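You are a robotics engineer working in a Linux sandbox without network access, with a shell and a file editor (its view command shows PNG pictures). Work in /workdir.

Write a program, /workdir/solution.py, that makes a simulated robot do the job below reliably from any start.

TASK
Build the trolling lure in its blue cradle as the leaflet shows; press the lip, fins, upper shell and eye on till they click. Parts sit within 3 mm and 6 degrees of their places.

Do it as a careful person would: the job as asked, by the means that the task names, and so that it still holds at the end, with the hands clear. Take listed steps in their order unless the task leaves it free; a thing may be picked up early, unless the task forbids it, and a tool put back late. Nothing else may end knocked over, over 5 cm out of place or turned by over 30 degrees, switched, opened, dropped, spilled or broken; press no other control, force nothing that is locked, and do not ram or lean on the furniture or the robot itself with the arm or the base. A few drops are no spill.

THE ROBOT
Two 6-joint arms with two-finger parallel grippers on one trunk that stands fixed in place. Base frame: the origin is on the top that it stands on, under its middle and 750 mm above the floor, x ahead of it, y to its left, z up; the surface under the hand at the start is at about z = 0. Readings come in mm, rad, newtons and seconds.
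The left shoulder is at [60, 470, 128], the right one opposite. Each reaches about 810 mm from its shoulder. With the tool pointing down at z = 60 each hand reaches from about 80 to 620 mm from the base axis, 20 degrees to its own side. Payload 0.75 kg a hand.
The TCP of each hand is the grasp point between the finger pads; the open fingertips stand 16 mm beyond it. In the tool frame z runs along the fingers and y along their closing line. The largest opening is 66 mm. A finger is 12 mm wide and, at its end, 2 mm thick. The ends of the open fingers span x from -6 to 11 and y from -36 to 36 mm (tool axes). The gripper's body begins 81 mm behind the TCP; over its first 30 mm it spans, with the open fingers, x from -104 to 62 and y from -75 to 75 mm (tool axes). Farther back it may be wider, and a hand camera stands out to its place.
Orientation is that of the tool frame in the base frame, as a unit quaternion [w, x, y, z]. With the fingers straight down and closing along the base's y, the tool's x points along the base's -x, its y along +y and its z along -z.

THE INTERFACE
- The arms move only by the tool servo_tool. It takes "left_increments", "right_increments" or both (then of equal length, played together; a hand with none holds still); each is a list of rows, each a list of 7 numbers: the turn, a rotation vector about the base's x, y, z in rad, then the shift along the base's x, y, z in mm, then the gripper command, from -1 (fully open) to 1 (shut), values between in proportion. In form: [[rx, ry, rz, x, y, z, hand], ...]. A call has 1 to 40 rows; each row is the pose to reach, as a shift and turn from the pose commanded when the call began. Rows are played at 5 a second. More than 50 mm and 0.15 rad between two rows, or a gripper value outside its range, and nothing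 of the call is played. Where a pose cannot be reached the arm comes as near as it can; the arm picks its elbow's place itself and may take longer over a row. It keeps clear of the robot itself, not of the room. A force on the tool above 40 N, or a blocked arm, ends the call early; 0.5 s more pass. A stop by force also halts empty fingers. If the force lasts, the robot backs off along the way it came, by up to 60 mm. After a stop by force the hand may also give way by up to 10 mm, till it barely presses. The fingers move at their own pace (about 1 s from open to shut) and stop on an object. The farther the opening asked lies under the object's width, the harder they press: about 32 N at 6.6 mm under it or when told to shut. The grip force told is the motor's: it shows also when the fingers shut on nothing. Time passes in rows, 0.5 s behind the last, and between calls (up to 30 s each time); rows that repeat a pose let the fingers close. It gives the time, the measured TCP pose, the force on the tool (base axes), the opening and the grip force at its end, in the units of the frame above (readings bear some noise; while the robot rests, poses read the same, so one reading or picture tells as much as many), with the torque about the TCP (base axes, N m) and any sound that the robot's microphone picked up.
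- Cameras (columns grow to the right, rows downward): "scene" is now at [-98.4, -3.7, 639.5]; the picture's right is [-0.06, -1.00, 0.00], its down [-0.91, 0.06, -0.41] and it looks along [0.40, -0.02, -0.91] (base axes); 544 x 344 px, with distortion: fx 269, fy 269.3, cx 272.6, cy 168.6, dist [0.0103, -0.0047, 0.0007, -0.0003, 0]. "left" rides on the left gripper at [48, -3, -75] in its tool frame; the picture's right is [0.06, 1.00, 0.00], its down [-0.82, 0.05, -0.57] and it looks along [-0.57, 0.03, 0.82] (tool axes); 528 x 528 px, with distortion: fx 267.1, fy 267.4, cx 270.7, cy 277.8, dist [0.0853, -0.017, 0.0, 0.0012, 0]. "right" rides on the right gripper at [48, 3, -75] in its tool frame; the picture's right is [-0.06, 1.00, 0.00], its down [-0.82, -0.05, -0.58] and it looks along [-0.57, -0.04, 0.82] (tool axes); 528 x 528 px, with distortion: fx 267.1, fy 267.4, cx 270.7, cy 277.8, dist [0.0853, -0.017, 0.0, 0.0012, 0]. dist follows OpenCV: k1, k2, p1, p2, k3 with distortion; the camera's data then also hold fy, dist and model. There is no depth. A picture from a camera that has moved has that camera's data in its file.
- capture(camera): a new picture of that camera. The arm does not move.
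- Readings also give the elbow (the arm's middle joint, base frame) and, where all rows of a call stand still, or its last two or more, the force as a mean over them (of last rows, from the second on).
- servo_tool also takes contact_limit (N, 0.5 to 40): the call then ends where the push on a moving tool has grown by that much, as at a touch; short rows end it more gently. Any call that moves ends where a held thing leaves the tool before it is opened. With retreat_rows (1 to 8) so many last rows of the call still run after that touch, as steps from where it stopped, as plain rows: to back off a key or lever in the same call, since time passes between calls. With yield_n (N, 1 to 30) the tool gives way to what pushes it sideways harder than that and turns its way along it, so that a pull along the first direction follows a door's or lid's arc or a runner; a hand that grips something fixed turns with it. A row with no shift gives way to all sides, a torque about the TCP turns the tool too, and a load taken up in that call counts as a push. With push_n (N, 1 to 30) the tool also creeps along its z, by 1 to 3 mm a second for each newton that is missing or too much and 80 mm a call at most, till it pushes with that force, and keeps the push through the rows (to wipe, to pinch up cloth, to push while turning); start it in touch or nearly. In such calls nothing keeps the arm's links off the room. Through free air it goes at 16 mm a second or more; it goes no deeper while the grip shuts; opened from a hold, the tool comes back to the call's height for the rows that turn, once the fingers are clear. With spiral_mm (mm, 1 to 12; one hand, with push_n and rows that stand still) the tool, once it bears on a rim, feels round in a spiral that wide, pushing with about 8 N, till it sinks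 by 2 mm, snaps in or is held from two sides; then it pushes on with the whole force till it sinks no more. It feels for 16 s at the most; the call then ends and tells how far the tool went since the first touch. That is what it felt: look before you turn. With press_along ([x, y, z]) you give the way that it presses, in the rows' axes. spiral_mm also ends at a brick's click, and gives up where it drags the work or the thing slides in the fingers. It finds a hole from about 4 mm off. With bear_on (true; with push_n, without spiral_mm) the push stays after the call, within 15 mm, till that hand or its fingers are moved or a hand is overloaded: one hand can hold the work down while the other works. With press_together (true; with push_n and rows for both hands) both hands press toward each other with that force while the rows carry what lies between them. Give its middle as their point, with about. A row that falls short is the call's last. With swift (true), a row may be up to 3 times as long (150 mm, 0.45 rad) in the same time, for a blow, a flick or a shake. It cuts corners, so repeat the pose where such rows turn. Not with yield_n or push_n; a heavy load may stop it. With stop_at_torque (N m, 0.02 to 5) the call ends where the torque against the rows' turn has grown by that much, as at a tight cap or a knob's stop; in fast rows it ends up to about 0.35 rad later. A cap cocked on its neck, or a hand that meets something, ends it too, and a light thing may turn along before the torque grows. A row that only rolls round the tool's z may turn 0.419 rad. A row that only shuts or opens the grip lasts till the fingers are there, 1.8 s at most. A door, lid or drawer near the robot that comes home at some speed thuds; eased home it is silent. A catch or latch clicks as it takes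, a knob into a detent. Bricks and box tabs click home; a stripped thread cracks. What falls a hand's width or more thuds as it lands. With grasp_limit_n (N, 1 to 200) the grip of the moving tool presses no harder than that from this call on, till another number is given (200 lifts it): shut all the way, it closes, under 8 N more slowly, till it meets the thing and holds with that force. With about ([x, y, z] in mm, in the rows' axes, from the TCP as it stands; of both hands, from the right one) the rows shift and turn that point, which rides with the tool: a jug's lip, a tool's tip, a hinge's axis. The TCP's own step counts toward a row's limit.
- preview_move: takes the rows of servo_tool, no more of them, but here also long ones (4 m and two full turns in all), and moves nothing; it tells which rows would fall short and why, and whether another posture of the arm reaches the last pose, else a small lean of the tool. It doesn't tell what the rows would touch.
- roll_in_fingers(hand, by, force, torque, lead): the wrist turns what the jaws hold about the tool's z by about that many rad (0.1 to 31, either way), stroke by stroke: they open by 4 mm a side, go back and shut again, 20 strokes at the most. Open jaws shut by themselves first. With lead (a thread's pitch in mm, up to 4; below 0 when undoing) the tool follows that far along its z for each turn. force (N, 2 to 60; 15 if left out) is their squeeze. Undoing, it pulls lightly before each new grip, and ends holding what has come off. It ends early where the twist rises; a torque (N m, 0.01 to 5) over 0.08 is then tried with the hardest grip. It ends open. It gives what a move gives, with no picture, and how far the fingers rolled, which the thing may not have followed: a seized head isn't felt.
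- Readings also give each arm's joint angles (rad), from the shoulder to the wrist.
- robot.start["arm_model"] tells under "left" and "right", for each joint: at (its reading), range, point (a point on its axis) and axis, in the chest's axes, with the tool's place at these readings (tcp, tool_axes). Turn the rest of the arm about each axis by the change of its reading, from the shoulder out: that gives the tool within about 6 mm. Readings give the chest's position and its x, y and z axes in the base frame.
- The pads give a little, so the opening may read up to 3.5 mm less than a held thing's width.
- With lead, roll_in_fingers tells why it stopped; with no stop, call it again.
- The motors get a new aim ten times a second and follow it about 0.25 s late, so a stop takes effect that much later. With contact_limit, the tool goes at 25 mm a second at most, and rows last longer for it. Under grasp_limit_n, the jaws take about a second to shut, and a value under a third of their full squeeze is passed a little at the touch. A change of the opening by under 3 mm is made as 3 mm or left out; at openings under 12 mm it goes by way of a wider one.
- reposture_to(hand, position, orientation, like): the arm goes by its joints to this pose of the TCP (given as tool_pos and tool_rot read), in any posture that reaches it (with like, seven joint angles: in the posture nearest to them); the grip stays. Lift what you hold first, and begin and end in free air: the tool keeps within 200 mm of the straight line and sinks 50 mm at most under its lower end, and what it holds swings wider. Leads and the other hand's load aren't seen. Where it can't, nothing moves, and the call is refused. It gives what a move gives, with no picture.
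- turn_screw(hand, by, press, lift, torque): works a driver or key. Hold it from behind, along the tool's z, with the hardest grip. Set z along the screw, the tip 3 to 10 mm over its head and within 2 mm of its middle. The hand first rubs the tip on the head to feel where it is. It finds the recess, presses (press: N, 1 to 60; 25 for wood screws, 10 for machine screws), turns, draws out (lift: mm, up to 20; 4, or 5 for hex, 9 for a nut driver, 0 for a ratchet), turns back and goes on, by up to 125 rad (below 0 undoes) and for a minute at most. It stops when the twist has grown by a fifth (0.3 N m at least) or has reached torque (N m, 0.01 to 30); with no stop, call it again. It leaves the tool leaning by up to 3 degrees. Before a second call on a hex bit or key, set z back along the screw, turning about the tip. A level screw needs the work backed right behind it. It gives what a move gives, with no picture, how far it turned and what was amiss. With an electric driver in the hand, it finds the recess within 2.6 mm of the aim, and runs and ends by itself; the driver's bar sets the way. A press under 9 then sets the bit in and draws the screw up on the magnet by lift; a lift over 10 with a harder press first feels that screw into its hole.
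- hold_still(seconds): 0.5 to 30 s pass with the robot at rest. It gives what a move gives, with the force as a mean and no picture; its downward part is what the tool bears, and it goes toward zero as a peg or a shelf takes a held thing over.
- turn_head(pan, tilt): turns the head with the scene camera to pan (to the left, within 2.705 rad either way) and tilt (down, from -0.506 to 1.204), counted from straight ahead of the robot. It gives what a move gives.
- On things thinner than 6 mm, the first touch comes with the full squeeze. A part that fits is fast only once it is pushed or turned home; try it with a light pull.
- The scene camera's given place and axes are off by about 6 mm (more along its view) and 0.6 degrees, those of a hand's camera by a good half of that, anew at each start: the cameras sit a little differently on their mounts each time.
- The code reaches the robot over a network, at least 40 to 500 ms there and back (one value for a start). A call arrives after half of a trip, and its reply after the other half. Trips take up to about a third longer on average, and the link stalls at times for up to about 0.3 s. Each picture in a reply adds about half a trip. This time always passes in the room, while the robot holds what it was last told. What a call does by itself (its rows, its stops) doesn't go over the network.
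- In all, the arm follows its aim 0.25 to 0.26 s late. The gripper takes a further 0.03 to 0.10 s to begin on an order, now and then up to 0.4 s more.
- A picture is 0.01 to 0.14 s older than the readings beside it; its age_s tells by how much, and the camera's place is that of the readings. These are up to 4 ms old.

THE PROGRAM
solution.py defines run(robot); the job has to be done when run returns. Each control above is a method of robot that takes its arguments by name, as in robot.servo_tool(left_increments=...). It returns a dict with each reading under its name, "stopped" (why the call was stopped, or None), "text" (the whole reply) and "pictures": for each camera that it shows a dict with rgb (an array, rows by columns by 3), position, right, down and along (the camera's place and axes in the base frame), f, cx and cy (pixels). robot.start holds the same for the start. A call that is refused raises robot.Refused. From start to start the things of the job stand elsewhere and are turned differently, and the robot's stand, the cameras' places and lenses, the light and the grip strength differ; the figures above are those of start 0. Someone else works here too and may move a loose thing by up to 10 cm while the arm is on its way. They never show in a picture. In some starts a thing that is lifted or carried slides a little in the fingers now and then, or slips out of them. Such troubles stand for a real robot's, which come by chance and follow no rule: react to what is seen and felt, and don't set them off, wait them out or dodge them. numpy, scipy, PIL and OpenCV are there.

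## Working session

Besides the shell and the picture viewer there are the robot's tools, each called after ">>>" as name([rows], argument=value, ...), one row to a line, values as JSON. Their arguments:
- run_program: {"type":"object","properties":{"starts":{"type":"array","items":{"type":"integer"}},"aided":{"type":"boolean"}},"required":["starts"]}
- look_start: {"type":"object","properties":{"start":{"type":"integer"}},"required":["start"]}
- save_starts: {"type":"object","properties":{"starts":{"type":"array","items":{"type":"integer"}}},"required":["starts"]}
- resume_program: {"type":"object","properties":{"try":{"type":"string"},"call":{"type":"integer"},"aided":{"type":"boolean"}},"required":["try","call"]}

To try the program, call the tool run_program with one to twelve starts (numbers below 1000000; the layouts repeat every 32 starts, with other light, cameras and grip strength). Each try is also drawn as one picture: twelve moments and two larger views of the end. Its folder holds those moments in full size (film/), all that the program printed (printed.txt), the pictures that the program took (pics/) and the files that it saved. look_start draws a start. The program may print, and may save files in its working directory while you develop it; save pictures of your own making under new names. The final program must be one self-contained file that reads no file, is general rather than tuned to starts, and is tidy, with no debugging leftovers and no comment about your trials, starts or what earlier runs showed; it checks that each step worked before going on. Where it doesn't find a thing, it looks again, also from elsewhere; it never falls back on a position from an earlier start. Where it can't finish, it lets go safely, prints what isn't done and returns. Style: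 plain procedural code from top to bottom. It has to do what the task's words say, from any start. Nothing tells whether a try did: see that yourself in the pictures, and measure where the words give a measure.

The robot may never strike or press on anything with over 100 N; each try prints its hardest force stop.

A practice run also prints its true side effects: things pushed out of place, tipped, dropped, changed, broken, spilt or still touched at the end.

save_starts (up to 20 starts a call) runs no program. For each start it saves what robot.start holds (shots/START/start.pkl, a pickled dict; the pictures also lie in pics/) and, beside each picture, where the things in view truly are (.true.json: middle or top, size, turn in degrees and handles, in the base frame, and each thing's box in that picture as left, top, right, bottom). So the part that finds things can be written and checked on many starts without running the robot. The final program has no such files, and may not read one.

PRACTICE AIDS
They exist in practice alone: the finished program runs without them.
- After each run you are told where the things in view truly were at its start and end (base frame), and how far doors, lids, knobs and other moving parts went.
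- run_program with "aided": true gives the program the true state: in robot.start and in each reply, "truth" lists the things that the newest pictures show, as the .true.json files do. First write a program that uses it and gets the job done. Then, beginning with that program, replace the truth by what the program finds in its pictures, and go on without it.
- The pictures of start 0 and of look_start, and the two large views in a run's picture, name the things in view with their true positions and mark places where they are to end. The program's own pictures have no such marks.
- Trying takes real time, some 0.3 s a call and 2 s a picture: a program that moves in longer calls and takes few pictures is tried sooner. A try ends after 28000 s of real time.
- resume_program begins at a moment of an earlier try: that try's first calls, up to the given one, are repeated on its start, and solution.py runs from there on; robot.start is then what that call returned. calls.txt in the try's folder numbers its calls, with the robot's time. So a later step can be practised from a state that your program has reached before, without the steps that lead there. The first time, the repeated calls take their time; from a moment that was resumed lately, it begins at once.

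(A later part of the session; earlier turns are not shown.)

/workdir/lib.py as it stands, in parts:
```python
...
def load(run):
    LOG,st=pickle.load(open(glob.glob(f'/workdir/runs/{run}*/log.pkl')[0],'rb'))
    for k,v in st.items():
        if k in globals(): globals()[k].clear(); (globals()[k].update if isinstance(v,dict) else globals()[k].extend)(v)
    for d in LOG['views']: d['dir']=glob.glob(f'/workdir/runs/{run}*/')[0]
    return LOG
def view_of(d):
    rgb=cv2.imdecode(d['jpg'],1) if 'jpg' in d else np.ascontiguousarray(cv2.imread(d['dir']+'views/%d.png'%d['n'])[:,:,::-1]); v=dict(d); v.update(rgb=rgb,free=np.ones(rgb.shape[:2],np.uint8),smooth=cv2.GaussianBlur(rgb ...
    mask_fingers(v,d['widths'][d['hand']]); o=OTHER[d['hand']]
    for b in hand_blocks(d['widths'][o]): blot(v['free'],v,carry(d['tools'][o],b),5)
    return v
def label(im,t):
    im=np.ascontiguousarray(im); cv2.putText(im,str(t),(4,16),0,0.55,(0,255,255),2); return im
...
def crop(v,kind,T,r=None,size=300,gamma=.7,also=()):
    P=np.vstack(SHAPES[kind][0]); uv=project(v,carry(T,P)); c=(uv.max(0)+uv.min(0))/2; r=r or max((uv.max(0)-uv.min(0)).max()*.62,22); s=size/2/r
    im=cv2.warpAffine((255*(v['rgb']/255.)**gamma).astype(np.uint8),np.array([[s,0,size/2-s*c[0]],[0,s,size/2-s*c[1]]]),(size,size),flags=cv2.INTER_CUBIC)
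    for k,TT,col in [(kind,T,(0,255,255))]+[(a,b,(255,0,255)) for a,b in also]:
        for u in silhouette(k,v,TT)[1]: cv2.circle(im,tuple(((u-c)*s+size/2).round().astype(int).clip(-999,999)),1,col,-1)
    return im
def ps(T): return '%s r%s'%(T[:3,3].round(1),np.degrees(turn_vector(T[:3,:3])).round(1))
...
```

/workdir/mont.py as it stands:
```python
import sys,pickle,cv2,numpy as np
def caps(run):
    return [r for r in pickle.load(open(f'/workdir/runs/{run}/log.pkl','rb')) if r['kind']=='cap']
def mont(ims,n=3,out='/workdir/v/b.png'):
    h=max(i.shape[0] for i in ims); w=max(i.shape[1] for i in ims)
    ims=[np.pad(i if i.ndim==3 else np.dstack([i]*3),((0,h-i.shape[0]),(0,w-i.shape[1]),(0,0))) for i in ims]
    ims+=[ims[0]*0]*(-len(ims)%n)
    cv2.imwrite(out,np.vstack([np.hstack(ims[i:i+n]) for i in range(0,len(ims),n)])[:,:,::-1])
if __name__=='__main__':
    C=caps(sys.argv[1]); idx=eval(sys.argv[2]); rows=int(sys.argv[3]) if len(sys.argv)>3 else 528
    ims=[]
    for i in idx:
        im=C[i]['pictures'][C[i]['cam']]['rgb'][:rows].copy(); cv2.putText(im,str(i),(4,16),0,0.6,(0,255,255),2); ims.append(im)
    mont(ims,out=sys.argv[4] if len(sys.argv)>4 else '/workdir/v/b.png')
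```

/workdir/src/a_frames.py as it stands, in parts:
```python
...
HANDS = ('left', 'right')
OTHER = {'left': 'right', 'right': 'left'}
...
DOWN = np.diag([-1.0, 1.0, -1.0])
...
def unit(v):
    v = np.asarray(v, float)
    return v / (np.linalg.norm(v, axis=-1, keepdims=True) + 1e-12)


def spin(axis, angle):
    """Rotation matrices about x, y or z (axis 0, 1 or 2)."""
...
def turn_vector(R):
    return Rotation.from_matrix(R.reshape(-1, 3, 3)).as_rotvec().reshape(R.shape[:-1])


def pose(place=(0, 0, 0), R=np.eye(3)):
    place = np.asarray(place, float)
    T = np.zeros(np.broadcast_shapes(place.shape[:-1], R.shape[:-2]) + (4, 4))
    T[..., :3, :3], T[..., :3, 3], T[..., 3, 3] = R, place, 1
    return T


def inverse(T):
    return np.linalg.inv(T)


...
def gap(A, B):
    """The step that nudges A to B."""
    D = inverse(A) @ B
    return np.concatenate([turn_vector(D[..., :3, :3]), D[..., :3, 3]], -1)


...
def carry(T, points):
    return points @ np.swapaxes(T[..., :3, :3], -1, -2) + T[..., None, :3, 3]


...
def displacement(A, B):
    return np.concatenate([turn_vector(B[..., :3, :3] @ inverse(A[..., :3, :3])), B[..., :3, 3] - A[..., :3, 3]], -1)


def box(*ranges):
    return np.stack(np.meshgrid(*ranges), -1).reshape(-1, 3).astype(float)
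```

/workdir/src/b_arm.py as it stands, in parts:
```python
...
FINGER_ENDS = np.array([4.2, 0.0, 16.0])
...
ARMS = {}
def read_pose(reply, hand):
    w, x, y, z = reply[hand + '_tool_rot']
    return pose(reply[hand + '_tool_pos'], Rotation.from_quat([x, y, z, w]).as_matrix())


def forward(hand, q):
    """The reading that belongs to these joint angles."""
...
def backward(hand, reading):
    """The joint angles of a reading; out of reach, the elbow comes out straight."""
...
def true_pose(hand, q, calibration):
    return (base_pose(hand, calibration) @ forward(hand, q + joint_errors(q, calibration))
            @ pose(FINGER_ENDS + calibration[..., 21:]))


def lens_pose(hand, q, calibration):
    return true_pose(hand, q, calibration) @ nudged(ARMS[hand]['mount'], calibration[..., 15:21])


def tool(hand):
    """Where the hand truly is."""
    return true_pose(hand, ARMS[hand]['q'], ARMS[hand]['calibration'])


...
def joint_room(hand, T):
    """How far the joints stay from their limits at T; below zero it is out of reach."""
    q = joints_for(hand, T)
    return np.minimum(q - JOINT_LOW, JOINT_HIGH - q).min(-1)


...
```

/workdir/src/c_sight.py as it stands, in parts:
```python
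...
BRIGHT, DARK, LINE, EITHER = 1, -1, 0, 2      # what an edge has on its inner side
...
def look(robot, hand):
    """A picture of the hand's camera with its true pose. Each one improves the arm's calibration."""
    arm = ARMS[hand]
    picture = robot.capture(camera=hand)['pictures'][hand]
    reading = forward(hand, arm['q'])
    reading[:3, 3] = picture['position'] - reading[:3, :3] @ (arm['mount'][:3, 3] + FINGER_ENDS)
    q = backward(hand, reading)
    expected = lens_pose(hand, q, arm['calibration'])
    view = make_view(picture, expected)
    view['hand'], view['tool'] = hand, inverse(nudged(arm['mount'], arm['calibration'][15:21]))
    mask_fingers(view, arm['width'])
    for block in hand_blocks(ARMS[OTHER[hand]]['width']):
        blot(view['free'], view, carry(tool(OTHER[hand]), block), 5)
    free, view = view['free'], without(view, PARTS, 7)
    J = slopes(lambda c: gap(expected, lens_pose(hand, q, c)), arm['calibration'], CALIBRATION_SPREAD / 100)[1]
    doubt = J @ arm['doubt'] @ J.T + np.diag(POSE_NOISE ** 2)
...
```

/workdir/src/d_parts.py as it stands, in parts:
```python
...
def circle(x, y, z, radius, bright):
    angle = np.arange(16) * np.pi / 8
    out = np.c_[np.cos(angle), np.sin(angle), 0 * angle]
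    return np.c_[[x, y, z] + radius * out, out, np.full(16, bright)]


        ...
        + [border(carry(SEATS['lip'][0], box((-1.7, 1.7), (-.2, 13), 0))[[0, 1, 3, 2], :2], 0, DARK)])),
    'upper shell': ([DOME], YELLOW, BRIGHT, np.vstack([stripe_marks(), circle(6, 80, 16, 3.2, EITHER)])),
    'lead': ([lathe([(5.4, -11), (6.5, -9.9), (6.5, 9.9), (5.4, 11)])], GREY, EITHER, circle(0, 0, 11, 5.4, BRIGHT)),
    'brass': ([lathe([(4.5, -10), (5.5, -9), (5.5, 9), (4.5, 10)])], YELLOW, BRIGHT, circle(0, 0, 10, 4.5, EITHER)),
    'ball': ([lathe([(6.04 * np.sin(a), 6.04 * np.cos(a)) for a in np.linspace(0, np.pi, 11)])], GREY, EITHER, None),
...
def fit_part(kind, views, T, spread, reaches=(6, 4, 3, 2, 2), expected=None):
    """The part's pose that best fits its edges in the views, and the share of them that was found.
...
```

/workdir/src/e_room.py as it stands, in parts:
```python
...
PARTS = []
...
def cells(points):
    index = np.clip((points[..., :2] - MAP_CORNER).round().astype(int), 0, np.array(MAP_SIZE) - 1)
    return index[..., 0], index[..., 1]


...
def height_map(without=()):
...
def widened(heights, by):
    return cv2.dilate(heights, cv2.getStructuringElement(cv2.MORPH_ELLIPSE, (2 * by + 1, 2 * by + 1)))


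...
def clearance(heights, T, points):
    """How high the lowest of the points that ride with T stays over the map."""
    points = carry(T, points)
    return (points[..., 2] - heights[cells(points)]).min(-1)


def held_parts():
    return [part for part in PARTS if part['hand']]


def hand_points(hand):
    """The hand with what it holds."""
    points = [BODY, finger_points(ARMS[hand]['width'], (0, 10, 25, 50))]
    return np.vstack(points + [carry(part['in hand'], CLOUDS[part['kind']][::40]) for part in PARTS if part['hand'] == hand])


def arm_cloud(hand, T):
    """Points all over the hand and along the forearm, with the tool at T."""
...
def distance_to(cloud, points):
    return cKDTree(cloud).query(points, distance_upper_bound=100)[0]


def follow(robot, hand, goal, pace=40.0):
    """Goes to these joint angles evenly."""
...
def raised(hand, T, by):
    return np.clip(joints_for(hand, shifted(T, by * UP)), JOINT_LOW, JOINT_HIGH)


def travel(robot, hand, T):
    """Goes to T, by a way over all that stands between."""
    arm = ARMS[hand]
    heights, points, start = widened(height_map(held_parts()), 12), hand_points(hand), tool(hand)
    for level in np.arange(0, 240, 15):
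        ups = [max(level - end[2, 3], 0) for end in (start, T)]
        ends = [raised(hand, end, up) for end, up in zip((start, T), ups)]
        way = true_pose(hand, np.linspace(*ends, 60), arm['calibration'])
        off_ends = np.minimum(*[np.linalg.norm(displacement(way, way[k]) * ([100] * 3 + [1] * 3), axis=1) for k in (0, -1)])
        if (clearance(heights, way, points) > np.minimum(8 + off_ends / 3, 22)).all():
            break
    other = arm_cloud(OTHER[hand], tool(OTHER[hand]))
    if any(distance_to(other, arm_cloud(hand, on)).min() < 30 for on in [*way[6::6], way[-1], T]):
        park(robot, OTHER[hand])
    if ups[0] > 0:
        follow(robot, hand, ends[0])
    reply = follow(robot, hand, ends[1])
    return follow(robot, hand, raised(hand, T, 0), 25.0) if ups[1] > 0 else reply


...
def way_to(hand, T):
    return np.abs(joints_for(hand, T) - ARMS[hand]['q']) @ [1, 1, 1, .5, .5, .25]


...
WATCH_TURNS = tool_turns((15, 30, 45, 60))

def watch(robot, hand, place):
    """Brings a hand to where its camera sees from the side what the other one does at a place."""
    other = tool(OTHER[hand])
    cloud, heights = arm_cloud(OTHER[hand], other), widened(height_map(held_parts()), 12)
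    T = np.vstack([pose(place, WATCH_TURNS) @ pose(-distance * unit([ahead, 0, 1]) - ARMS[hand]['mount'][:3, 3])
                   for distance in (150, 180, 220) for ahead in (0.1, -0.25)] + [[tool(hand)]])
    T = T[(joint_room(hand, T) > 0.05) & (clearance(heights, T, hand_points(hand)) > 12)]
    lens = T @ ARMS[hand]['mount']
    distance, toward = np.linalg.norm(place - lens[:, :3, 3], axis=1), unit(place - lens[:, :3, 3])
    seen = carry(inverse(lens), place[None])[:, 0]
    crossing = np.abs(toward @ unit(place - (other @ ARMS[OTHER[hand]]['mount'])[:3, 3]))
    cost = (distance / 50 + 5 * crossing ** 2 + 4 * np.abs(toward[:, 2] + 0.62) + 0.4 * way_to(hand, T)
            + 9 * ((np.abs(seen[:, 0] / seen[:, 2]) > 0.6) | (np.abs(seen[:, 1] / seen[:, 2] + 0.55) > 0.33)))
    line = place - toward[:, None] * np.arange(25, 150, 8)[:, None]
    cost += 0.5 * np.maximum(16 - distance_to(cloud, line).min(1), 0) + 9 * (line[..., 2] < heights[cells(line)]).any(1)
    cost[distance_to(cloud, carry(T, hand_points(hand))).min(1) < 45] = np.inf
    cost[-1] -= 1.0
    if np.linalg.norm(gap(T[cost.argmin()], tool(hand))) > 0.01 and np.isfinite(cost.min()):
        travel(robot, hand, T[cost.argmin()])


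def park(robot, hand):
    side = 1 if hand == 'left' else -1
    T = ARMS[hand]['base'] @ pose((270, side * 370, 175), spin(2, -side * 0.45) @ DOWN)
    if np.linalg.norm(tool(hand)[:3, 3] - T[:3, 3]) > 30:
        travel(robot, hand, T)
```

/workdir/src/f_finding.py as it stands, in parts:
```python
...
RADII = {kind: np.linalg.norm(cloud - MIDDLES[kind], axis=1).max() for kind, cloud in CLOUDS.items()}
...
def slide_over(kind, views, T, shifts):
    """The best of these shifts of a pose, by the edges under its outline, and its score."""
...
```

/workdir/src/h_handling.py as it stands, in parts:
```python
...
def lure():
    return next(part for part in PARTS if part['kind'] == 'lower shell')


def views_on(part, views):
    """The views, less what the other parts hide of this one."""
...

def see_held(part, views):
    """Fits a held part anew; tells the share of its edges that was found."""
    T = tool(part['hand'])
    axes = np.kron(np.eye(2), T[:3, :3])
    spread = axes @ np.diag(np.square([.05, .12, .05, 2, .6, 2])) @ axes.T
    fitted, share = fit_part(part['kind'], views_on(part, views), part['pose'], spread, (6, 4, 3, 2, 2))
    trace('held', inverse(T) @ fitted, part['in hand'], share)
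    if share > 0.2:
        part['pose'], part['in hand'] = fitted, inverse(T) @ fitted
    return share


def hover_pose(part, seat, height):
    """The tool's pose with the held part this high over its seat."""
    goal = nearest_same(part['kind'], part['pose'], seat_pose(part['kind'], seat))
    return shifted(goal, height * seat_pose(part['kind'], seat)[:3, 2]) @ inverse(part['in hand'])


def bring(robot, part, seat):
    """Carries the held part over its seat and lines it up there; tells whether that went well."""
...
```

View /workdir/runs/018_start34/film.png

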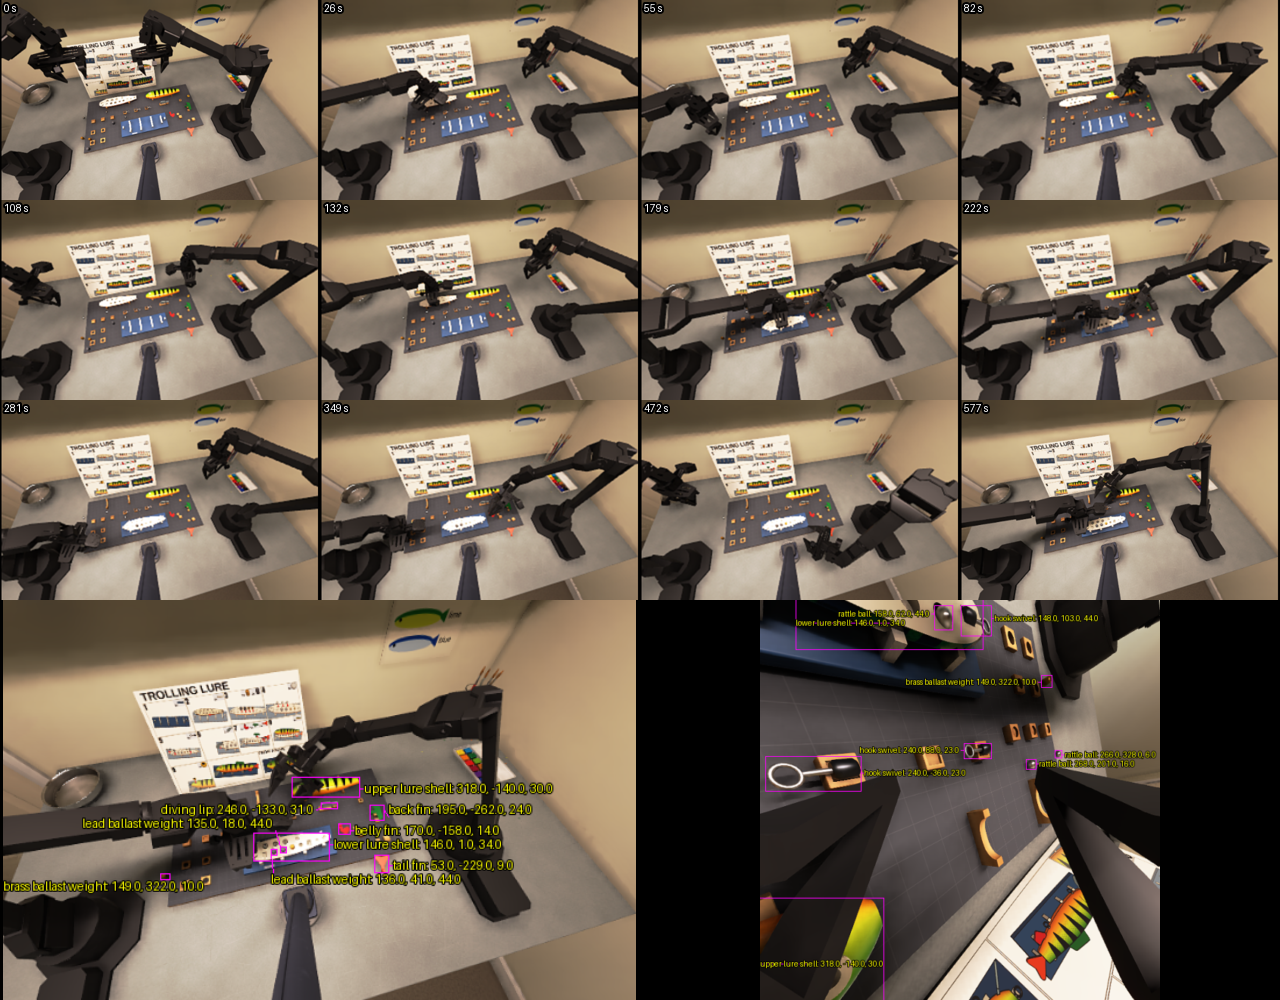

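```bash
cd /workdir; cat > t19.py <<'E'
from lib import *
L=load(sys.argv[1]); ims=[]; size=int(sys.argv[3]) if len(sys.argv)>3 else 260
for n in eval(sys.argv[2]):
    for d in L['views']:
        if d['n'] in (n-1,n):
            v=view_of(d); PARTS[:]=d['parts']
            p=([p for p in PARTS if p['hand']] or [min([p for p in PARTS if p['kind']==d['tag'][0]],key=lambda p:np.linalg.norm(p['pose'][:3,3]-d['tools'][d['hand']][:3,3]))])[0]
            v=views_on(p,[v])[0]
            ims.append(label(crop(v,p['kind'],p['pose'],r=max(45,RADII[p['kind']]*2.2),size=size),'%d %s'%(d['n'],d['hand'][0])))
mont(ims,1560//size)
E
python3 t19.py 018 "[138,148,153,189,199,208,251,258,303,308,339,346]"
```

```text
(no output)
```

View /workdir/v/b.png

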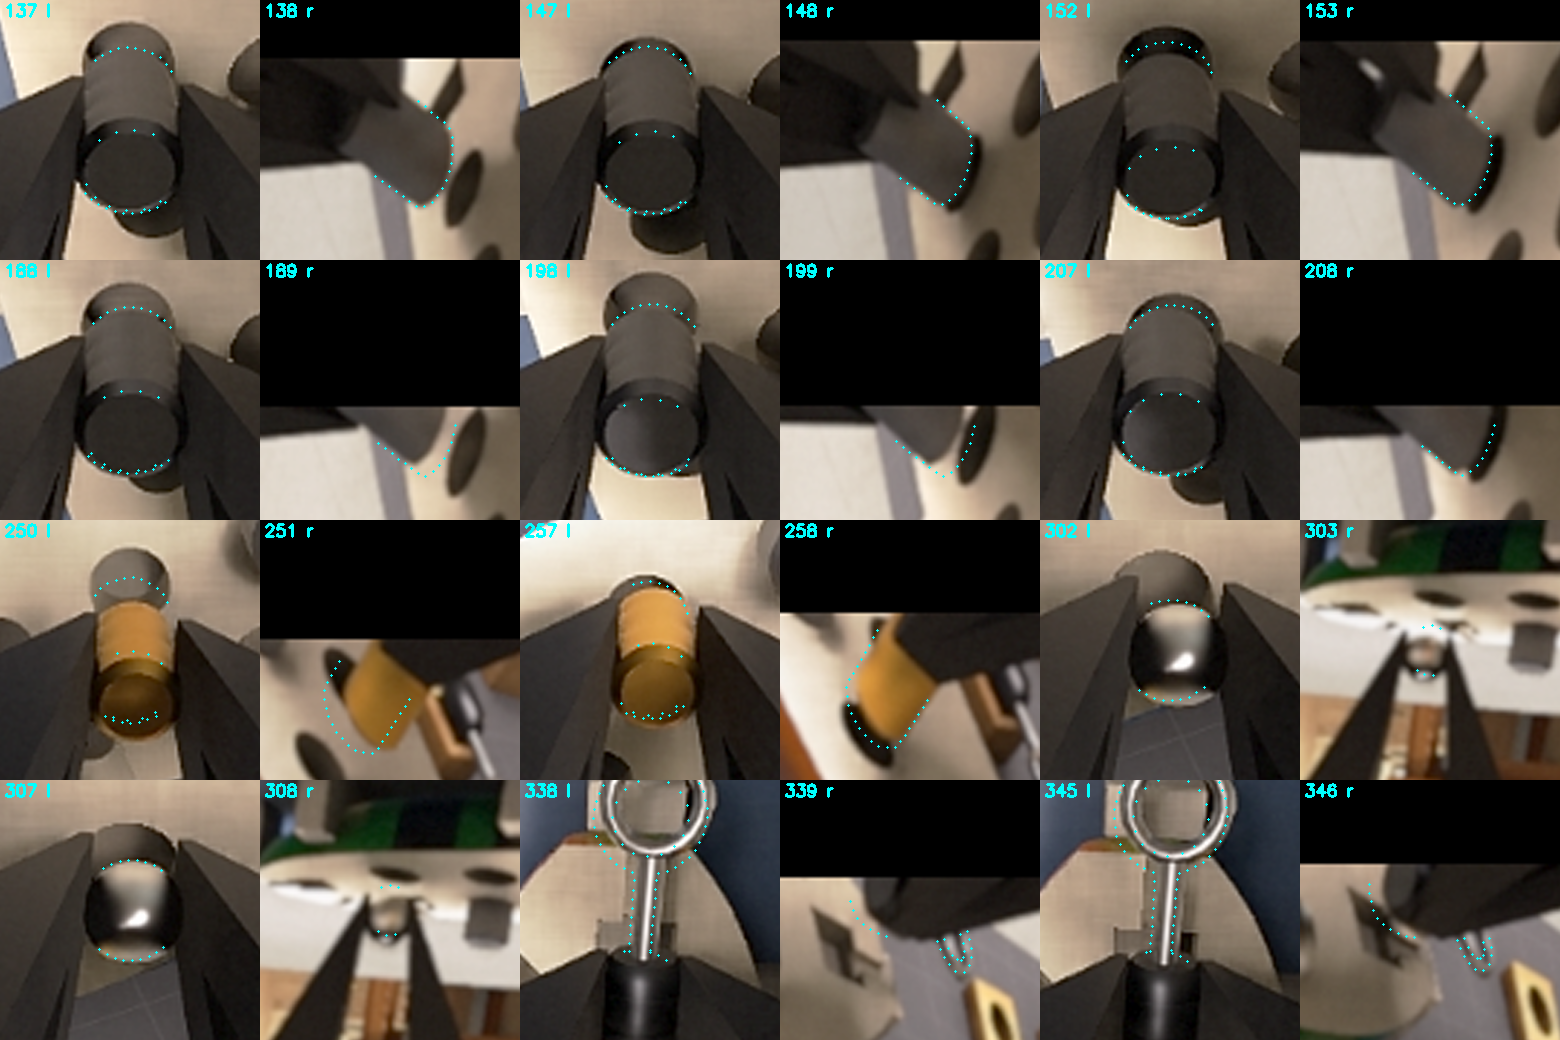

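```bash
cd /workdir; cat > t20.py <<'E'
from lib import *
L=load(sys.argv[1]); h=sys.argv[2]; t0=0
for n,name,k,r in L['calls']:
    if 't' in r:
        if n in eval(sys.argv[3]):
            T=true_pose(h,backward(h,read_pose(r,h)),ARMS[h]['calibration']); inc=k.get(h+'_increments')
            print(n,'%.1fs'%(r['t']-t0),T[:3,3].round(1),np.degrees(turn_vector(T[:3,:3]@DOWN)).round(1),'w',r[h+'_gripper_width'],'F',np.round(r[h+'_ft_force']),inc and (inc[1],np.round(inc[2][3:6],1)),{a:b for a,b in k.items() if 'incr' not in a} or '')
        t0=r['t']
E
python3 t20.py 018 left "range(224,242)"; python3 - <<'E'
import sys; sys.argv=['']
exec(open('/workdir/lib.py').read())
L=load('018')
for d in L['views']:
    if d['n'] in (223,224,242,250):
        off=L['offset']; print(d['n'],d['tools']['left'][:3,3],[np.array(t['centre'])-off for t in d['truth'] if 'brass' in t['name']])
E
```

```text
225 2.4s [-89.  281.4  38.4] [  3.    2.2 -89. ] w 20.6 F [1. 0. 2.] (6, array([ -1.3,   1.7, -20.2])) 
226 1.6s [-86.9 279.8  36.9] [  3.3   2.7 -89. ] w 20.6 F [-1.  3. -1.] (5, array([ 4.2, -6.1,  3.1])) 
227 1.9s [-87.1 280.4  29.3] [  3.    2.2 -89.2] w 20.6 F [ 1. -0.  1.] (6, array([ -1.5,   5.2, -10.8])) 
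228 1.4s [-87.1 280.6  24.4] [  3.    2.2 -89.2] w 20.6 F [ 0. -1.  2.] (4, array([ 0.1,  0.6, -4.8])) 
229 1.2s [-86.9 280.6  20.3] [  2.9   2.1 -89.3] w 20.6 F [ 1. -0.  2.] (3, array([ 0.1,  0.4, -3.9])) 
230 1.4s [-87.1 281.   20.7] [  3.3   2.6 -89.2] w 20.6 F [-0.  4. -0.] (4, array([ 0.7, -5.3,  3.8])) 
231 1.2s [-87.  280.2  21.4] [  3.3   2.6 -89.2] w 20.6 F [-2.  3. -1.] (3, array([ 0.9, -0.3,  1. ])) 
232 1.6s [-87.  279.7  21.7] [  3.4   2.5 -89. ] w 9.4 F [-1.  2.  0.] (4, array([0., 0., 0.])) {'grasp_limit_n': 200}
233 2.2s [-87.1 279.   45.6] [  3.    2.1 -89.2] w 9.4 F [-0. -1. -4.] (8, array([ 0.3, -2.9, 29.1])) 
234 7.3s [-86.6 277.9  47.8] [  2.9   1.8 -89.2] w 9.4 F [ 0. -1. -2.] None 
235 1.7s [-86.7 278.8  92.2] [  2.7   1.3 -89.6] w 9.4 F [ 0.  0. -3.] (5, array([-1.4,  0.1, 46.4])) 
236 3.2s [-82.1  -6.   82.4] [  0.3   1.8 -90. ] w 9.4 F [-1.  6. -1.] (13, array([   5.2, -283.5,  -12.6])) 
237 1.4s [-81.   -6.2  74.4] [ -0.1   1.3 -90. ] w 9.4 F [ 0. -2.  2.] (4, array([  2.3,   3.3, -11.7])) 
238 2.2s [-80.1  -7.2  85.6] [  0.2   1.7 -90. ] w 9.4 F [-1.  2. -3.] (4, array([ 0.1, -3.5, 29.9])) 
239 4.6s [ 43.5 359.3 184.5] [  0.2  -1.  -25.8] w 9.4 F [ 2. -2.  1.] (20, array([121.6, 371.7,  83.2])) 
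240 8.6s [ 42.6 360.3 183.7] [  0.4  -0.9 -25.8] w 9.4 F [ 2. -1.  0.] None 
241 1.4s [ 42.5 360.4 183.7] [  0.4  -0.9 -25.8] w 9.4 F [ 2. -1. -0.] None 
224 [-87.28 279.76  53.87] [array([-69., 322.,  10.]), array([-87., 280.,  20.])]
242 [ 42.44 360.37 183.71] [array([-69., 322.,  10.]), array([ 44., 360., 182.])]
250 [-80.37  -6.74  63.94] [array([-69., 322.,  10.]), array([-78.,  -7.,  63.])]
```

```bash
cd /workdir; cat > t21.py <<'E'
from lib import *
L=load(sys.argv[1])
for d in L['views']:
    if d['n']<int(sys.argv[2]): continue
    v=view_of(d); PARTS[:]=d['parts']; h=d['hand']
    seen=d['pose']@d['tool']; e=gap(d['tools'][h],seen); o=''
    if lure()['seat'] is not None:
        T,sh=fit_part('lower shell',views_on(lure(),[v]),lure()['pose'],[.01,.02,.01,1.5,1.5,1.5],(5,3,2,2)); o='lure %s %.2f'%(ps(T),sh)
    print(d['n'],h[0],d['tag'][0][:3],'sh%.2f'%d['share'],e[3:].round(1),np.degrees(e[:3]).round(1),o)
E
python3 t21.py 018 200 | tr -s ' '
```

```text
207 l lea sh0.76 [ 3.3 -0.1 -0.1] [-0. 0. -0.1] lure [-72. 2.5 44.1] r[-0.3 0.2 0.1] 0.77
208 r lea sh0.85 [ 0.5 0. -0.4] [0.1 0. 0.1] lure [-71.6 2.1 44.6] r[-0.2 0.2 0.1] 0.77
217 l lea sh0.82 [ 3.6 0.2 -0.1] [-0. 0.1 -0.1] lure [-72. 2.2 44. ] r[-0.1 0.3 0. ] 0.81
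218 r lea sh0.86 [ 0.5 0. -0.4] [0.1 0. 0. ] lure [-71.5 2.1 44.5] r[ 0.1 0.3 -0.1] 0.78
222 l bra sh0.78 [ 3.2 0.4 -0.2] [ 0. -0. 0.] lure [-71.9 1.7 44. ] r[-0. 0.1 0. ] 0.87
224 l bra sh0.75 [3. 0.3 0.1] [ 0. -0. -0.] lure [-72. 2.1 44.3] r[ 0. -0. 0.] 0.90
242 l bra sh0.55 [1. 0.7 0. ] [0. 0. 0.] lure [-71.9 2.2 44.1] r[-0.1 0.5 0. ] 0.00
243 r bra sh0.67 [ 0.2 -0.5 0.6] [-0.1 0.1 0.1] lure [-71.6 1.8 44.1] r[-0.1 -0.3 -0.3] 0.77
250 l bra sh0.85 [ 1.1 0.6 -0.2] [-0. 0. 0.] lure [-72.1 2.2 44. ] r[ 0. 0.5 -0.1] 0.81
251 r bra sh0.68 [ 0.1 -0.4 0.5] [0. 0.1 0.1] lure [-71.5 1.8 44.2] r[-0.1 -0.3 -0.5] 0.77
257 l bra sh0.81 [ 1. 0.7 -0.1] [ 0. -0. 0.] lure [-72.1 2.2 44.2] r[-0. 0.5 -0. ] 0.80
258 r bra sh0.67 [ 0.4 -0.4 0.5] [ 0. 0. -0.] lure [-72.2 1.7 44.6] r[-0. -0.1 -0.2] 0.75
264 l bra sh0.78 [ 0.9 0.6 -0.2] [ 0. -0. 0.] lure [-72.2 1.9 44.1] r[-0. 0.5 -0. ] 0.79
265 r bra sh0.67 [ 0.3 -0.2 0.5] [-0.1 0.1 0. ] lure [-72.2 1.5 44.6] r[-0. -0.2 -0.2] 0.74
269 l bal sh0.79 [ 1.3 0.7 -0.1] [ 0. -0. 0.1] lure [-72.2 1.7 44.4] r[-0. -0. 0.1] 0.00
273 l bal sh0.76 [1.1 1. 0.2] [-0. -0.1 -0. ] lure [-71.8 1.7 43.9] r[-0.1 -0. 0.1] 0.69
292 l bal sh0.78 [0.8 0.7 0. ] [ 0. -0. -0.1] lure [-72.2 1.7 44.4] r[-0. -0. 0.1] 0.00
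293 r bal sh0.67 [ 1. -0.7 -0.7] [ 0.1 -0.1 0. ] lure [-72. 2.2 44.2] r[-0.1 0.5 0.2] 0.62
302 l bal sh0.73 [1.2 0.7 0.2] [0. 0. 0.] lure [-72.1 1.9 43.9] r[-0.1 0.6 -0.1] 0.78
303 r bal sh0.67 [ 0.8 -0.9 -0.7] [-0. -0. 0.] lure [-72. 2.4 44.3] r[-0.1 0.7 0.2] 0.62
307 l bal sh0.74 [ 1.2 0.4 -0.2] [0. 0. 0.] lure [-72. 1.9 44. ] r[-0.1 0.6 -0. ] 0.76
308 r bal sh0.66 [ 0.8 -0.6 -0.3] [-0. -0.1 0.1] lure [-72. 2.3 44.2] r[-0. 0.6 0. ] 0.62
313 l bal sh0.70 [ 1. 0.7 -0.1] [-0. -0. 0.1] lure [-72.1 1.5 44. ] r[-0.2 0.7 -0.1] 0.82
314 r bal sh0.67 [ 0.9 -0.7 -0.5] [ 0. -0.1 -0. ] lure [-71.8 2. 44.3] r[-0.1 0.6 0.1] 0.57
319 l swi sh0.82 [ 0.7 -2.9 -0.2] [ 0. 0. -0.1] lure [-72.3 1.4 44.2] r[-0.1 0.6 0. ] 0.78
321 l swi sh0.82 [ 0.5 -2.9 -0. ] [0.1 0. 0. ] lure [-72.2 1.5 43.8] r[-0. 0.3 0.1] 0.77
333 l swi sh0.83 [ 3.3 0.3 -0.2] [-0. 0.1 0. ] lure [-72. 1.3 44. ] r[-0.1 0.1 0. ] 0.82
334 r swi sh0.76 [-0.3 -0.2 -0.6] [-0.1 -0. -0. ] lure [-72.2 1.9 44.1] r[-0. 0.4 0. ] 0.84
338 l swi sh0.80 [ 3.3 0.6 -0.2] [-0. 0. -0.1] lure [-72. 1.3 44.1] r[-0.1 0.1 0. ] 0.82
339 r swi sh0.76 [-0.3 -0.5 -0.5] [-0.1 -0. -0.1] lure [-72.1 1.7 44.1] r[-0. 0.1 0.1] 0.84
345 l swi sh0.79 [ 3.3 0.3 -0.2] [-0. 0. -0.] lure [-72.1 1.3 44.1] r[-0.1 0. 0. ] 0.81
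346 r swi sh0.75 [-0.3 -0.5 -0.5] [-0.1 0. -0.2] lure [-71.9 1.6 44.3] r[0. 0.3 0.1] 0.81
351 l swi sh0.81 [ 3.2 0.4 -0.3] [-0.1 0.1 -0. ] lure [-72. 1.3 43.9] r[-0.1 0.1 0. ] 0.84
352 r swi sh0.76 [-0.4 -0.5 -0.1] [-0. -0. -0.1] lure [-72. 1.6 44.2] r[0. 0.4 0.1] 0.93
```

```bash
cd /workdir; cat > t22.py <<'E'
from lib import *
L=load(sys.argv[1]); h=sys.argv[2]; arm=ARMS[h]
byp={tuple(np.round(d['pose'][:3,3],3)):d for d in L['views']}
for q,T,C in arm['sightings']:
    d=byp.get(tuple(np.round(T[:3,3],3))); e=displacement(lens_pose(h,q,arm['calibration']),T)
    print(d and d['n'],q.round(2),e[3:].round(1),np.degrees(e[:3]).round(2),'' if d is None else (forward(h,q)[:3,3]-forward(h,d['qs'][h])[:3,3]).round(1))
print((arm['calibration']*([1e3]*12+[1]*3+[1e3]*3+[1]*6)).round(1))
E
python3 t22.py 018 left | tr -s ' '
```

```text
None [-1.05 0.09 1.77 0.01 1.29 -1.05] [-0.3 0. -0. ] [ 0.1 -0.17 -0.04] 
None [-1.2 0.25 1.62 -0.02 1.28 0.1 ] [-0.1 0.1 -0.3] [-0.13 -0.17 0.09] 
None [-1.13 0.02 1.95 0.02 1.2 -2.11] [-0. -0.2 -0.2] [0.07 0.11 0.08] 
None [-1.02 0.36 1.6 0. 1.21 1.31] [0.2 0. 0.1] [-0.02 0.06 0.01] 
None [-1. 0.21 1.86 -0.29 1.3 -0.82] [-0.2 -0.1 -0.2] [0. 0.08 0.04] 
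None [-1.28 0.31 1.62 -0.21 1.05 -1.9 ] [0.2 0.2 0.1] [-0.01 0. 0.03] 
None [-0.98 0.45 1.43 -0.15 1.05 -2.16] [-0. 0. -0.3] [0.01 0. 0.06] 
None [-0.95 0.39 1.46 0. 1.3 -2.2 ] [ 0.1 -0.2 -0.1] [ 0.01 -0.04 0.07] 
None [-1.2 0.41 1.48 -0.18 1.49 -0.85] [-0.1 0. 0.1] [ 0.02 0.07 -0.01] 
None [-1.23 0.19 1.75 -0.06 1.47 -0.36] [ 0. -0.1 -0.1] [0.04 0.03 0. ] 
None [-0.78 0.18 1.72 0. 1.24 -0.45] [0. 0. 0.] [-0.04 -0.11 -0.07] 
None [-0.77 0.17 1.78 0.17 1.38 0.56] [ 0. 0.1 -0.1] [ 0.06 0.01 -0.06] 
None [-0.92 -0.16 2.1 -0.09 1.43 -0.05] [ 0. -0.1 0. ] [-0.04 -0.01 -0.01] 
None [-0.47 -0.23 1.91 -0.01 1.46 0.04] [-0.2 -0.1 0.1] [ 0.02 -0.03 0.02] 
None [-0.47 -0.23 1.91 -0. 1.46 0.04] [-0.1 0. 0.1] [ 0.03 -0.05 0.01] 
69 [-0.96 0.63 1.32 -0.01 1.21 0.68] [ 0. 0. -0.1] [-0.06 -0.02 -0.07] [0.2 3.2 0.2]
71 [-0.92 0.52 1.49 0. 1.15 0.72] [-0.1 0.1 -0. ] [-0.02 0.02 0.01] [0.6 2.9 0.2]
82 [-1.39 0.64 1.25 0.01 1.25 0.24] [-0.2 -0.1 0.1] [ 0.03 -0.02 -0.01] [0.3 3.1 0. ]
89 [-1.35 0.66 1.23 -0.08 1.27 0.31] [-0.1 -0.1 0.1] [-0.02 0.01 -0.01] [0.5 3.1 0.3]
97 [-1.35 0.66 1.26 -0.08 1.24 0.31] [-0.1 0.2 0.1] [0.06 0.05 0.07] [0.3 3. 0.1]
107 [-1.34 0.64 1.27 -0.09 1.22 0.32] [ 0. -0.1 0.1] [-0.01 0. 0.01] [0.4 3.3 0.5]
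112 [-1.08 0.28 1.83 0.06 1.01 0.52] [-0. -0.1 -0.1] [ 0.02 -0.1 0.04] [0.3 3.2 0.1]
114 [-1.2 0.24 1.9 0.08 1. 0.39] [ 0.1 -0.1 -0. ] [-0.06 -0.03 0.07] [ 0.2 3.3 -0.1]
129 [-1.39 0.51 1.42 -0.01 1.21 0.51] [-0.2 -0.1 -0. ] [ 0.02 0.08 -0.06] [1.2 3.3 0.2]
137 [-1.39 0.53 1.43 -0.01 1.19 0.51] [ 0. -0.2 0. ] [-0.01 -0.05 -0.04] [0.6 3.7 0.1]
147 [-1.39 0.51 1.47 0. 1.12 0.49] [-0. -0. 0.1] [-0.09 0.04 -0.04] [1. 3.4 0.1]
152 [-1.37 0.42 1.61 -0.05 0.93 0.55] [-0. 0. 0.2] [0.05 0.01 0.05] [ 0.8 3.2 -0.2]
164 [-1.4 0.49 1.45 0.02 1.16 0.48] [0. 0. 0.] [ 0.04 0. -0.04] [0.6 3.3 0.2]
167 [-1.47 -0.04 2.18 -0.04 1.06 0.48] [0. 0. 0.1] [ 0.01 -0. -0.01] [0.7 3.3 0.3]
169 [-1.38 -0.19 2.3 -0.04 1.09 0.58] [-0. -0.1 -0. ] [-0. 0.04 -0.07] [1. 3.4 0.1]
183 [-1.4 0.58 1.31 -0. 1.24 0.5 ] [-0.1 -0. 0. ] [ 0.03 0.07 -0.04] [ 1.1 3.5 -0.1]
188 [-1.4 0.6 1.32 -0.01 1.21 0.49] [-0.1 -0.1 0.2] [ 0.01 0.03 -0.05] [0.8 3.4 0.1]
198 [-1.37 0.56 1.39 -0.07 1.12 0.55] [0. 0. 0.1] [-0.03 -0.01 -0.05] [ 0.9 3.2 -0.2]
207 [-1.38 0.6 1.34 -0.06 1.19 0.54] [ 0.1 0.1 -0.1] [ 0.03 -0.02 0.08] [0.5 3. 0.2]
217 [-1.39 0.59 1.32 -0.02 1.22 0.51] [ 0.2 -0.1 -0. ] [ 0.04 -0.04 0.08] [0.8 3.4 0.1]
222 [-1.28 -0. 2.16 0.02 1.02 0.32] [ 0. -0.1 -0.2] [-0. 0.04 -0.01] [0.3 3.3 0.5]
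224 [-1.22 -0.15 2.29 0.02 1.03 0.39] [ 0. 0.1 -0. ] [-0.02 0.01 0.03] [0.3 2.9 0. ]
242 [-0.5 -0.24 1.9 0.01 1.46 0.01] [-0.1 -0. 0. ] [-0.02 0.04 -0. ] [-0.5 1.2 -0.1]
250 [-1.4 0.7 1.15 -0. 1.3 -0.89] [-0. 0. -0.2] [ 0.02 0.03 -0.03] [-0.7 0.9 0.5]
257 [-1.37 0.75 1.09 -0.08 1.38 -0.84] [ 0.1 0. -0. ] [-0.02 -0.03 -0.03] [-0.7 1.1 0.2]
264 [-1.37 0.75 1.08 -0.08 1.39 -0.85] [-0. 0. 0.] [-0.02 -0.02 -0. ] [-0.6 0.9 0.2]
269 [-1.12 0.55 1.48 0.01 1.1 -0.52] [-0.2 0. 0.1] [-0.04 -0.01 -0.06] [-0.6 1.4 -0. ]
273 [-1.18 0.44 1.64 0.01 1.03 -0.59] [ 0.2 -0.1 -0. ] [-0.06 -0.09 0.04] [-0.8 1.5 -0.3]
292 [-0.51 -0.22 1.9 0.02 1.48 0. ] [ 0.1 -0.1 0.1] [-0.05 -0.03 0.05] [-0.6 1.1 -0.1]
302 [-1.34 0.52 1.48 0.02 1.18 -0.84] [-0.1 0.1 0. ] [ 0. 0.02 -0.04] [-0.7 1.1 -0.2]
307 [-1.35 0.52 1.49 0.02 1.16 -0.84] [-0. -0.1 -0.1] [-0.03 0.03 -0.04] [-0.9 1. 0.3]
313 [-1.34 0.51 1.46 0.02 1.2 -0.84] [-0.1 0.1 0.2] [ 0.04 -0.03 -0.07] [-0.6 0.9 -0.1]
319 [-1.09 0.51 1.52 -0.07 1.09 -2.57] [-0. 0.1 -0.1] [-0.01 -0.01 0.1 ] [ 3. -0.8 0.3]
321 [-1.13 0.64 1.32 -0.07 1.16 -2.6 ] [-0.1 0. -0.2] [-0.01 -0.06 -0.02] [ 2.9 -0.5 0.2]
333 [-1.34 0.37 1.66 -0. 1.1 0.29] [ 0. 0.2 -0. ] [ 0.08 -0.02 -0.04] [0.3 3. 0.2]
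338 [-1.35 0.39 1.67 0.03 1.06 0.28] [0. 0.2 0.2] [ 0. -0.03 0.06] [ 0.5 3. -0. ]
345 [-1.35 0.4 1.67 0.03 1.06 0.28] [0.1 0.1 0. ] [ 0.02 -0.04 0.02] [0.1 3.1 0.1]
351 [-1.36 0.36 1.65 0.02 1.1 0.28] [0. 0.1 0.1] [ 0.08 -0.06 0.02] [0.3 3. 0.2]
[ -0.6 -1.6 -4.4 4.7 7. -67. -0.8 -0.7 -2.2 0.6 7.4 -0.3 7.2 6.6 -0.2 -3.7 0.1 -3.5 -3.8 -5.2 4.4 -2.2 1.2 0.1]
```

```bash
cd /workdir; cat > t23.py <<'E'
from lib import *
for run in ('018','017_start35','017_start46'):
  L=load(run)
  for h in HANDS:
    arm=ARMS[h]; byp={tuple(np.round(d['pose'][:3,3],3)):d for d in L['views']}; A=[];b=[]
    for q,T,C in arm['sightings']:
        d=byp.get(tuple(np.round(T[:3,3],3)))
        if d: A.append(np.c_[forward(h,q)[:3,:3],np.eye(3)]); b.append(forward(h,q)[:3,3]-forward(h,d['qs'][h])[:3,3])
    A=np.vstack(A); b=np.hstack(b); x=np.linalg.lstsq(A,b,rcond=None)[0]; r=(b-A@x).reshape(-1,3)
    print(run,h,x,r.std(0),np.abs(r).max(0))
E
python3 t23.py
```

```text
018 left [ 1.77 -1.31  0.19  1.54  1.28  0.31] [0.16 0.15 0.16] [0.36 0.38 0.39]
018 right [ 0.27 -0.41 -0.27  0.5   0.23 -0.39] [0.15 0.15 0.17] [0.29 0.36 0.42]
017_start35 left [-0.36 -1.79 -0.01 -0.36  1.63 -0.18] [0.17 0.18 0.14] [0.38 0.31 0.28]
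017_start35 right [-0.05 -0.15 -0.17  0.12  0.44 -0.49] [0.13 0.14 0.15] [0.34 0.26 0.34]
017_start46 left [ 1.07  1.09  0.15  1.25 -0.72  0.42] [0.14 0.15 0.17] [0.36 0.37 0.32]
017_start46 right [ 0.12 -0.14 -0.34  0.19 -0.33 -0.15] [0.09 0.14 0.1 ] [0.17 0.26 0.21]
```

```bash
cd /workdir; cat > ed.py <<'E'
def sub(f,a,b):
    f='/workdir/'+(f if '.' in f else __import__('glob').glob('/workdir/src/%s_*.py'%f)[0][9:]); s=open(f).read(); assert s.count(a)==1,(f,s.count(a),a); open(f,'w').write(s.replace(a,b))
def fn(f,name,new):
    """replace top-level function `name` (up to the next top-level statement) by new text ('' deletes)"""
    import re
    f='/workdir/'+(f if '.' in f else __import__('glob').glob('/workdir/src/%s_*.py'%f)[0][9:]); s=open(f).read()
    m=re.search(r'^def %s\(.*?(?=^\S|\Z)'%name,s,re.S|re.M) if False else None
    a=s.index('def %s('%name); assert a==0 or s[a-1]=='\n'; m=re.compile(r'^\S',re.M).search(s,s.index('\n',a)+1); b=m.start() if m else len(s)
    open(f,'w').write(s[:a]+(new.strip('\n')+('\n\n\n' if m else '\n') if new else '')+s[b:])
E
python3 - <<'E'
from ed import *
sub('c',"""    picture = robot.capture(camera=hand)['pictures'][hand]
    reading = forward(hand, arm['q'])
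    reading[:3, 3] = picture['position'] - reading[:3, :3] @ (arm['mount'][:3, 3] + FINGER_ENDS)
    q = backward(hand, reading)
""","""    picture, q = robot.capture(camera=hand)['pictures'][hand], arm['q']
""")
sub('d',"GREY, EITHER, circle(0, 0, 11, 5.4, BRIGHT)),","GREY, EITHER,\n             np.vstack([circle(0, 0, 11, 5.4, EITHER), circle(0, 0, 9.9, 6.5, EITHER)])),")
sub('d',"YELLOW, BRIGHT, circle(0, 0, 10, 4.5, EITHER)),","YELLOW, BRIGHT,\n              np.vstack([circle(0, 0, 10, 4.5, EITHER), circle(0, 0, 9, 5.5, EITHER)])),")
fn('e','travel','''
def route(hand, T):
    """Joint angles by which the hand gets to T over all that stands between, and whether the other arm leaves room."""
    heights, points, start = widened(height_map(held_parts()), 12), hand_points(hand), tool(hand)
    for level in np.arange(0, 240, 15):
        ups = [max(level - end[2, 3], 0) for end in (start, T)]
        ends = [raised(hand, end, up) for end, up in zip((start, T), ups)]
        way = true_pose(hand, np.linspace(*ends, 60), ARMS[hand]['calibration'])
        off_ends = np.minimum(*[np.linalg.norm(displacement(way, way[k]) * ([100] * 3 + [1] * 3), axis=1) for k in (0, -1)])
        if (clearance(heights, way, points) > np.minimum(8 + off_ends / 3, 22)).all():
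            break
    other = arm_cloud(OTHER[hand], tool(OTHER[hand]))
    room = min(distance_to(other, arm_cloud(hand, on)).min() for on in [*way[5::6], T])
    return ends[:1] * int(ups[0] > 0) + ends[1:] + [raised(hand, T, 0)] * int(ups[1] > 0), room > 28


def travel(robot, hand, T, ask_way=True):
    stops, free = route(hand, T)
    if ask_way and not free:
        park(robot, OTHER[hand])
    for q in stops:
        follow(robot, hand, q)
''')
sub('e',"""> 30:
        travel(robot, hand, T)""","""> 30:
        travel(robot, hand, T, False)""")
fn('e','watch','''
def watch(robot, hand, place):
    """Brings a hand to where its camera sees, from the side, what the other one does at a place."""
    other = tool(OTHER[hand])
    cloud, heights = arm_cloud(OTHER[hand], other), widened(height_map(held_parts()), 12)
    T = np.vstack([pose(place, WATCH_TURNS) @ pose(-distance * unit([ahead, 0, 1]) - ARMS[hand]['mount'][:3, 3])
                   for distance in (150, 180, 220) for ahead in (-0.1, -0.25)] + [[tool(hand)]])
    usable = (joint_room(hand, T) > 0.1) & (clearance(heights, T, hand_points(hand)) > 12)
    T = T[np.append(usable[:-1], True)]
    lens = T @ ARMS[hand]['mount']
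    distance, toward = np.linalg.norm(place - lens[:, :3, 3], axis=1), unit(place - lens[:, :3, 3])
    seen = carry(inverse(lens), place[None])[:, 0]
    crossing = toward @ unit(place - (other @ ARMS[OTHER[hand]]['mount'])[:3, 3])
    cost = (distance / 50 + 4 * crossing ** 2 + 4 * np.abs(toward[:, 2] + 0.62) + 0.5 * way_to(hand, T)
            + 2 * (1 - unit(toward[:, :2]) @ unit(place - carry(ARMS[hand]['base'], ARMS[hand]['shoulder'][None])[0])[:2])
            + 9 * ((np.abs(seen[:, 0] / seen[:, 2]) > 0.5) | (np.abs(seen[:, 1] / seen[:, 2] + 0.45) > 0.24)))
    line = place - toward[:, None] * np.arange(25, 150, 8)[:, None]
    cost += 0.5 * np.maximum(14 - distance_to(cloud, line).min(1), 0) + 9 * (line[..., 2] < heights[cells(line)]).any(1)
    cost[:-1][distance_to(cloud, carry(T[:-1], hand_points(hand))).min(1) < 50] = np.inf
    for best in cost[:-1].argsort()[:10]:
        if cost[best] < cost[-1] - 1 and route(hand, T[best])[1]:
            return travel(robot, hand, T[best])
''')
fn('h','see_held','''
def see_held(part, views):
    """Fits a held part anew, also where it has slid; tells the share of its edges that was found."""
    kind, T = part['kind'], tool(part['hand'])
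    views, axes = views_on(part, views), np.kron(np.eye(2), T[:3, :3])
    spread = axes @ np.diag(np.square([.05, .06, .05, 2, .6, 2])) @ axes.T
    shifts = box(np.arange(-6, 6.1), (0,), np.arange(-6, 6.1)) @ T[:3, :3].T
    slid = [slide_over(kind, views, T @ pose(R=spin(1, lean)) @ part['in hand'], shifts) for lean in np.arange(-.3, .31, .1)]
    fits = []
    for start in [part['pose']] + [start for _, start in sorted(slid, key=lambda tried: -tried[0])[:2]]:
        fitted, share = fit_part(kind, views, start, spread, (6, 4, 3, 2, 2) if 'shell' in kind else (4, 3, 2, 2))
        change = displacement(part['pose'], fitted)
        fits.append((share - 0.4 * np.linalg.norm(change[:3]) - 0.01 * np.linalg.norm(change[3:]), share, fitted))
    _, share, fitted = max(fits, key=lambda fit: fit[0])
    trace('held', inverse(T) @ fitted, part['in hand'], share)
    if share > 0.25:
        part['pose'], part['in hand'] = fitted, inverse(T) @ fitted
    return share
''')
E
cat > t24.py <<'E'
from lib import *
L=load('018'); D={d['n']:d for d in L['views']}; ims=[]
def trace(w,a,b,s): print('  ',ps(a),'%.2f'%s)
last=None
for n in [83,90,130,138,148,153,184,189,199,208,251,258,303,308,334,339,346]:
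    d=D[n-1]; V=[view_of(D[n-1]),view_of(D[n])]; PARTS[:]=D[n]['parts']; p=held_parts()[0]
    T=d['pose']@d['tool']; tool=lambda h:T
    if last!=d['tag']: ih=p['in hand'].copy(); ih[0,3]=0 if p['kind']!='lower shell' else ih[0,3]; print(d['tag'],ps(ih))
    last=d['tag']; p['in hand']=ih; p['pose']=T@ih; t=time.time(); see_held(p,V); ih=p['in hand']
    if n in(148,189,251,303,339): ims+=[crop(v,p['kind'],p['pose'],r=40,size=260) for v in views_on(p,V)]
print(time.time()-t); mont(ims,6)
E
python3 t24.py
```

```text
('lower shell', 0) [-5.7  0.  -6.2] r[-127.4 -127.1   -0.2]
('lead', 0) [0. 0. 3.] r[126.4 127.1   0.7]
('lead', 1) [0.  0.  2.6] r[142.3 109.1   0.2]
('brass', 0) [0.  0.  2.4] r[126.9 126.5   0.4]
('ball', 0) [ 0.  -0.1 -3.7] r[ -47.  -173.3    0.8]
('swivel', 0) [ 0.   0.  -0.8] r[-126.  -126.7    0.3]
0.059814453125
```

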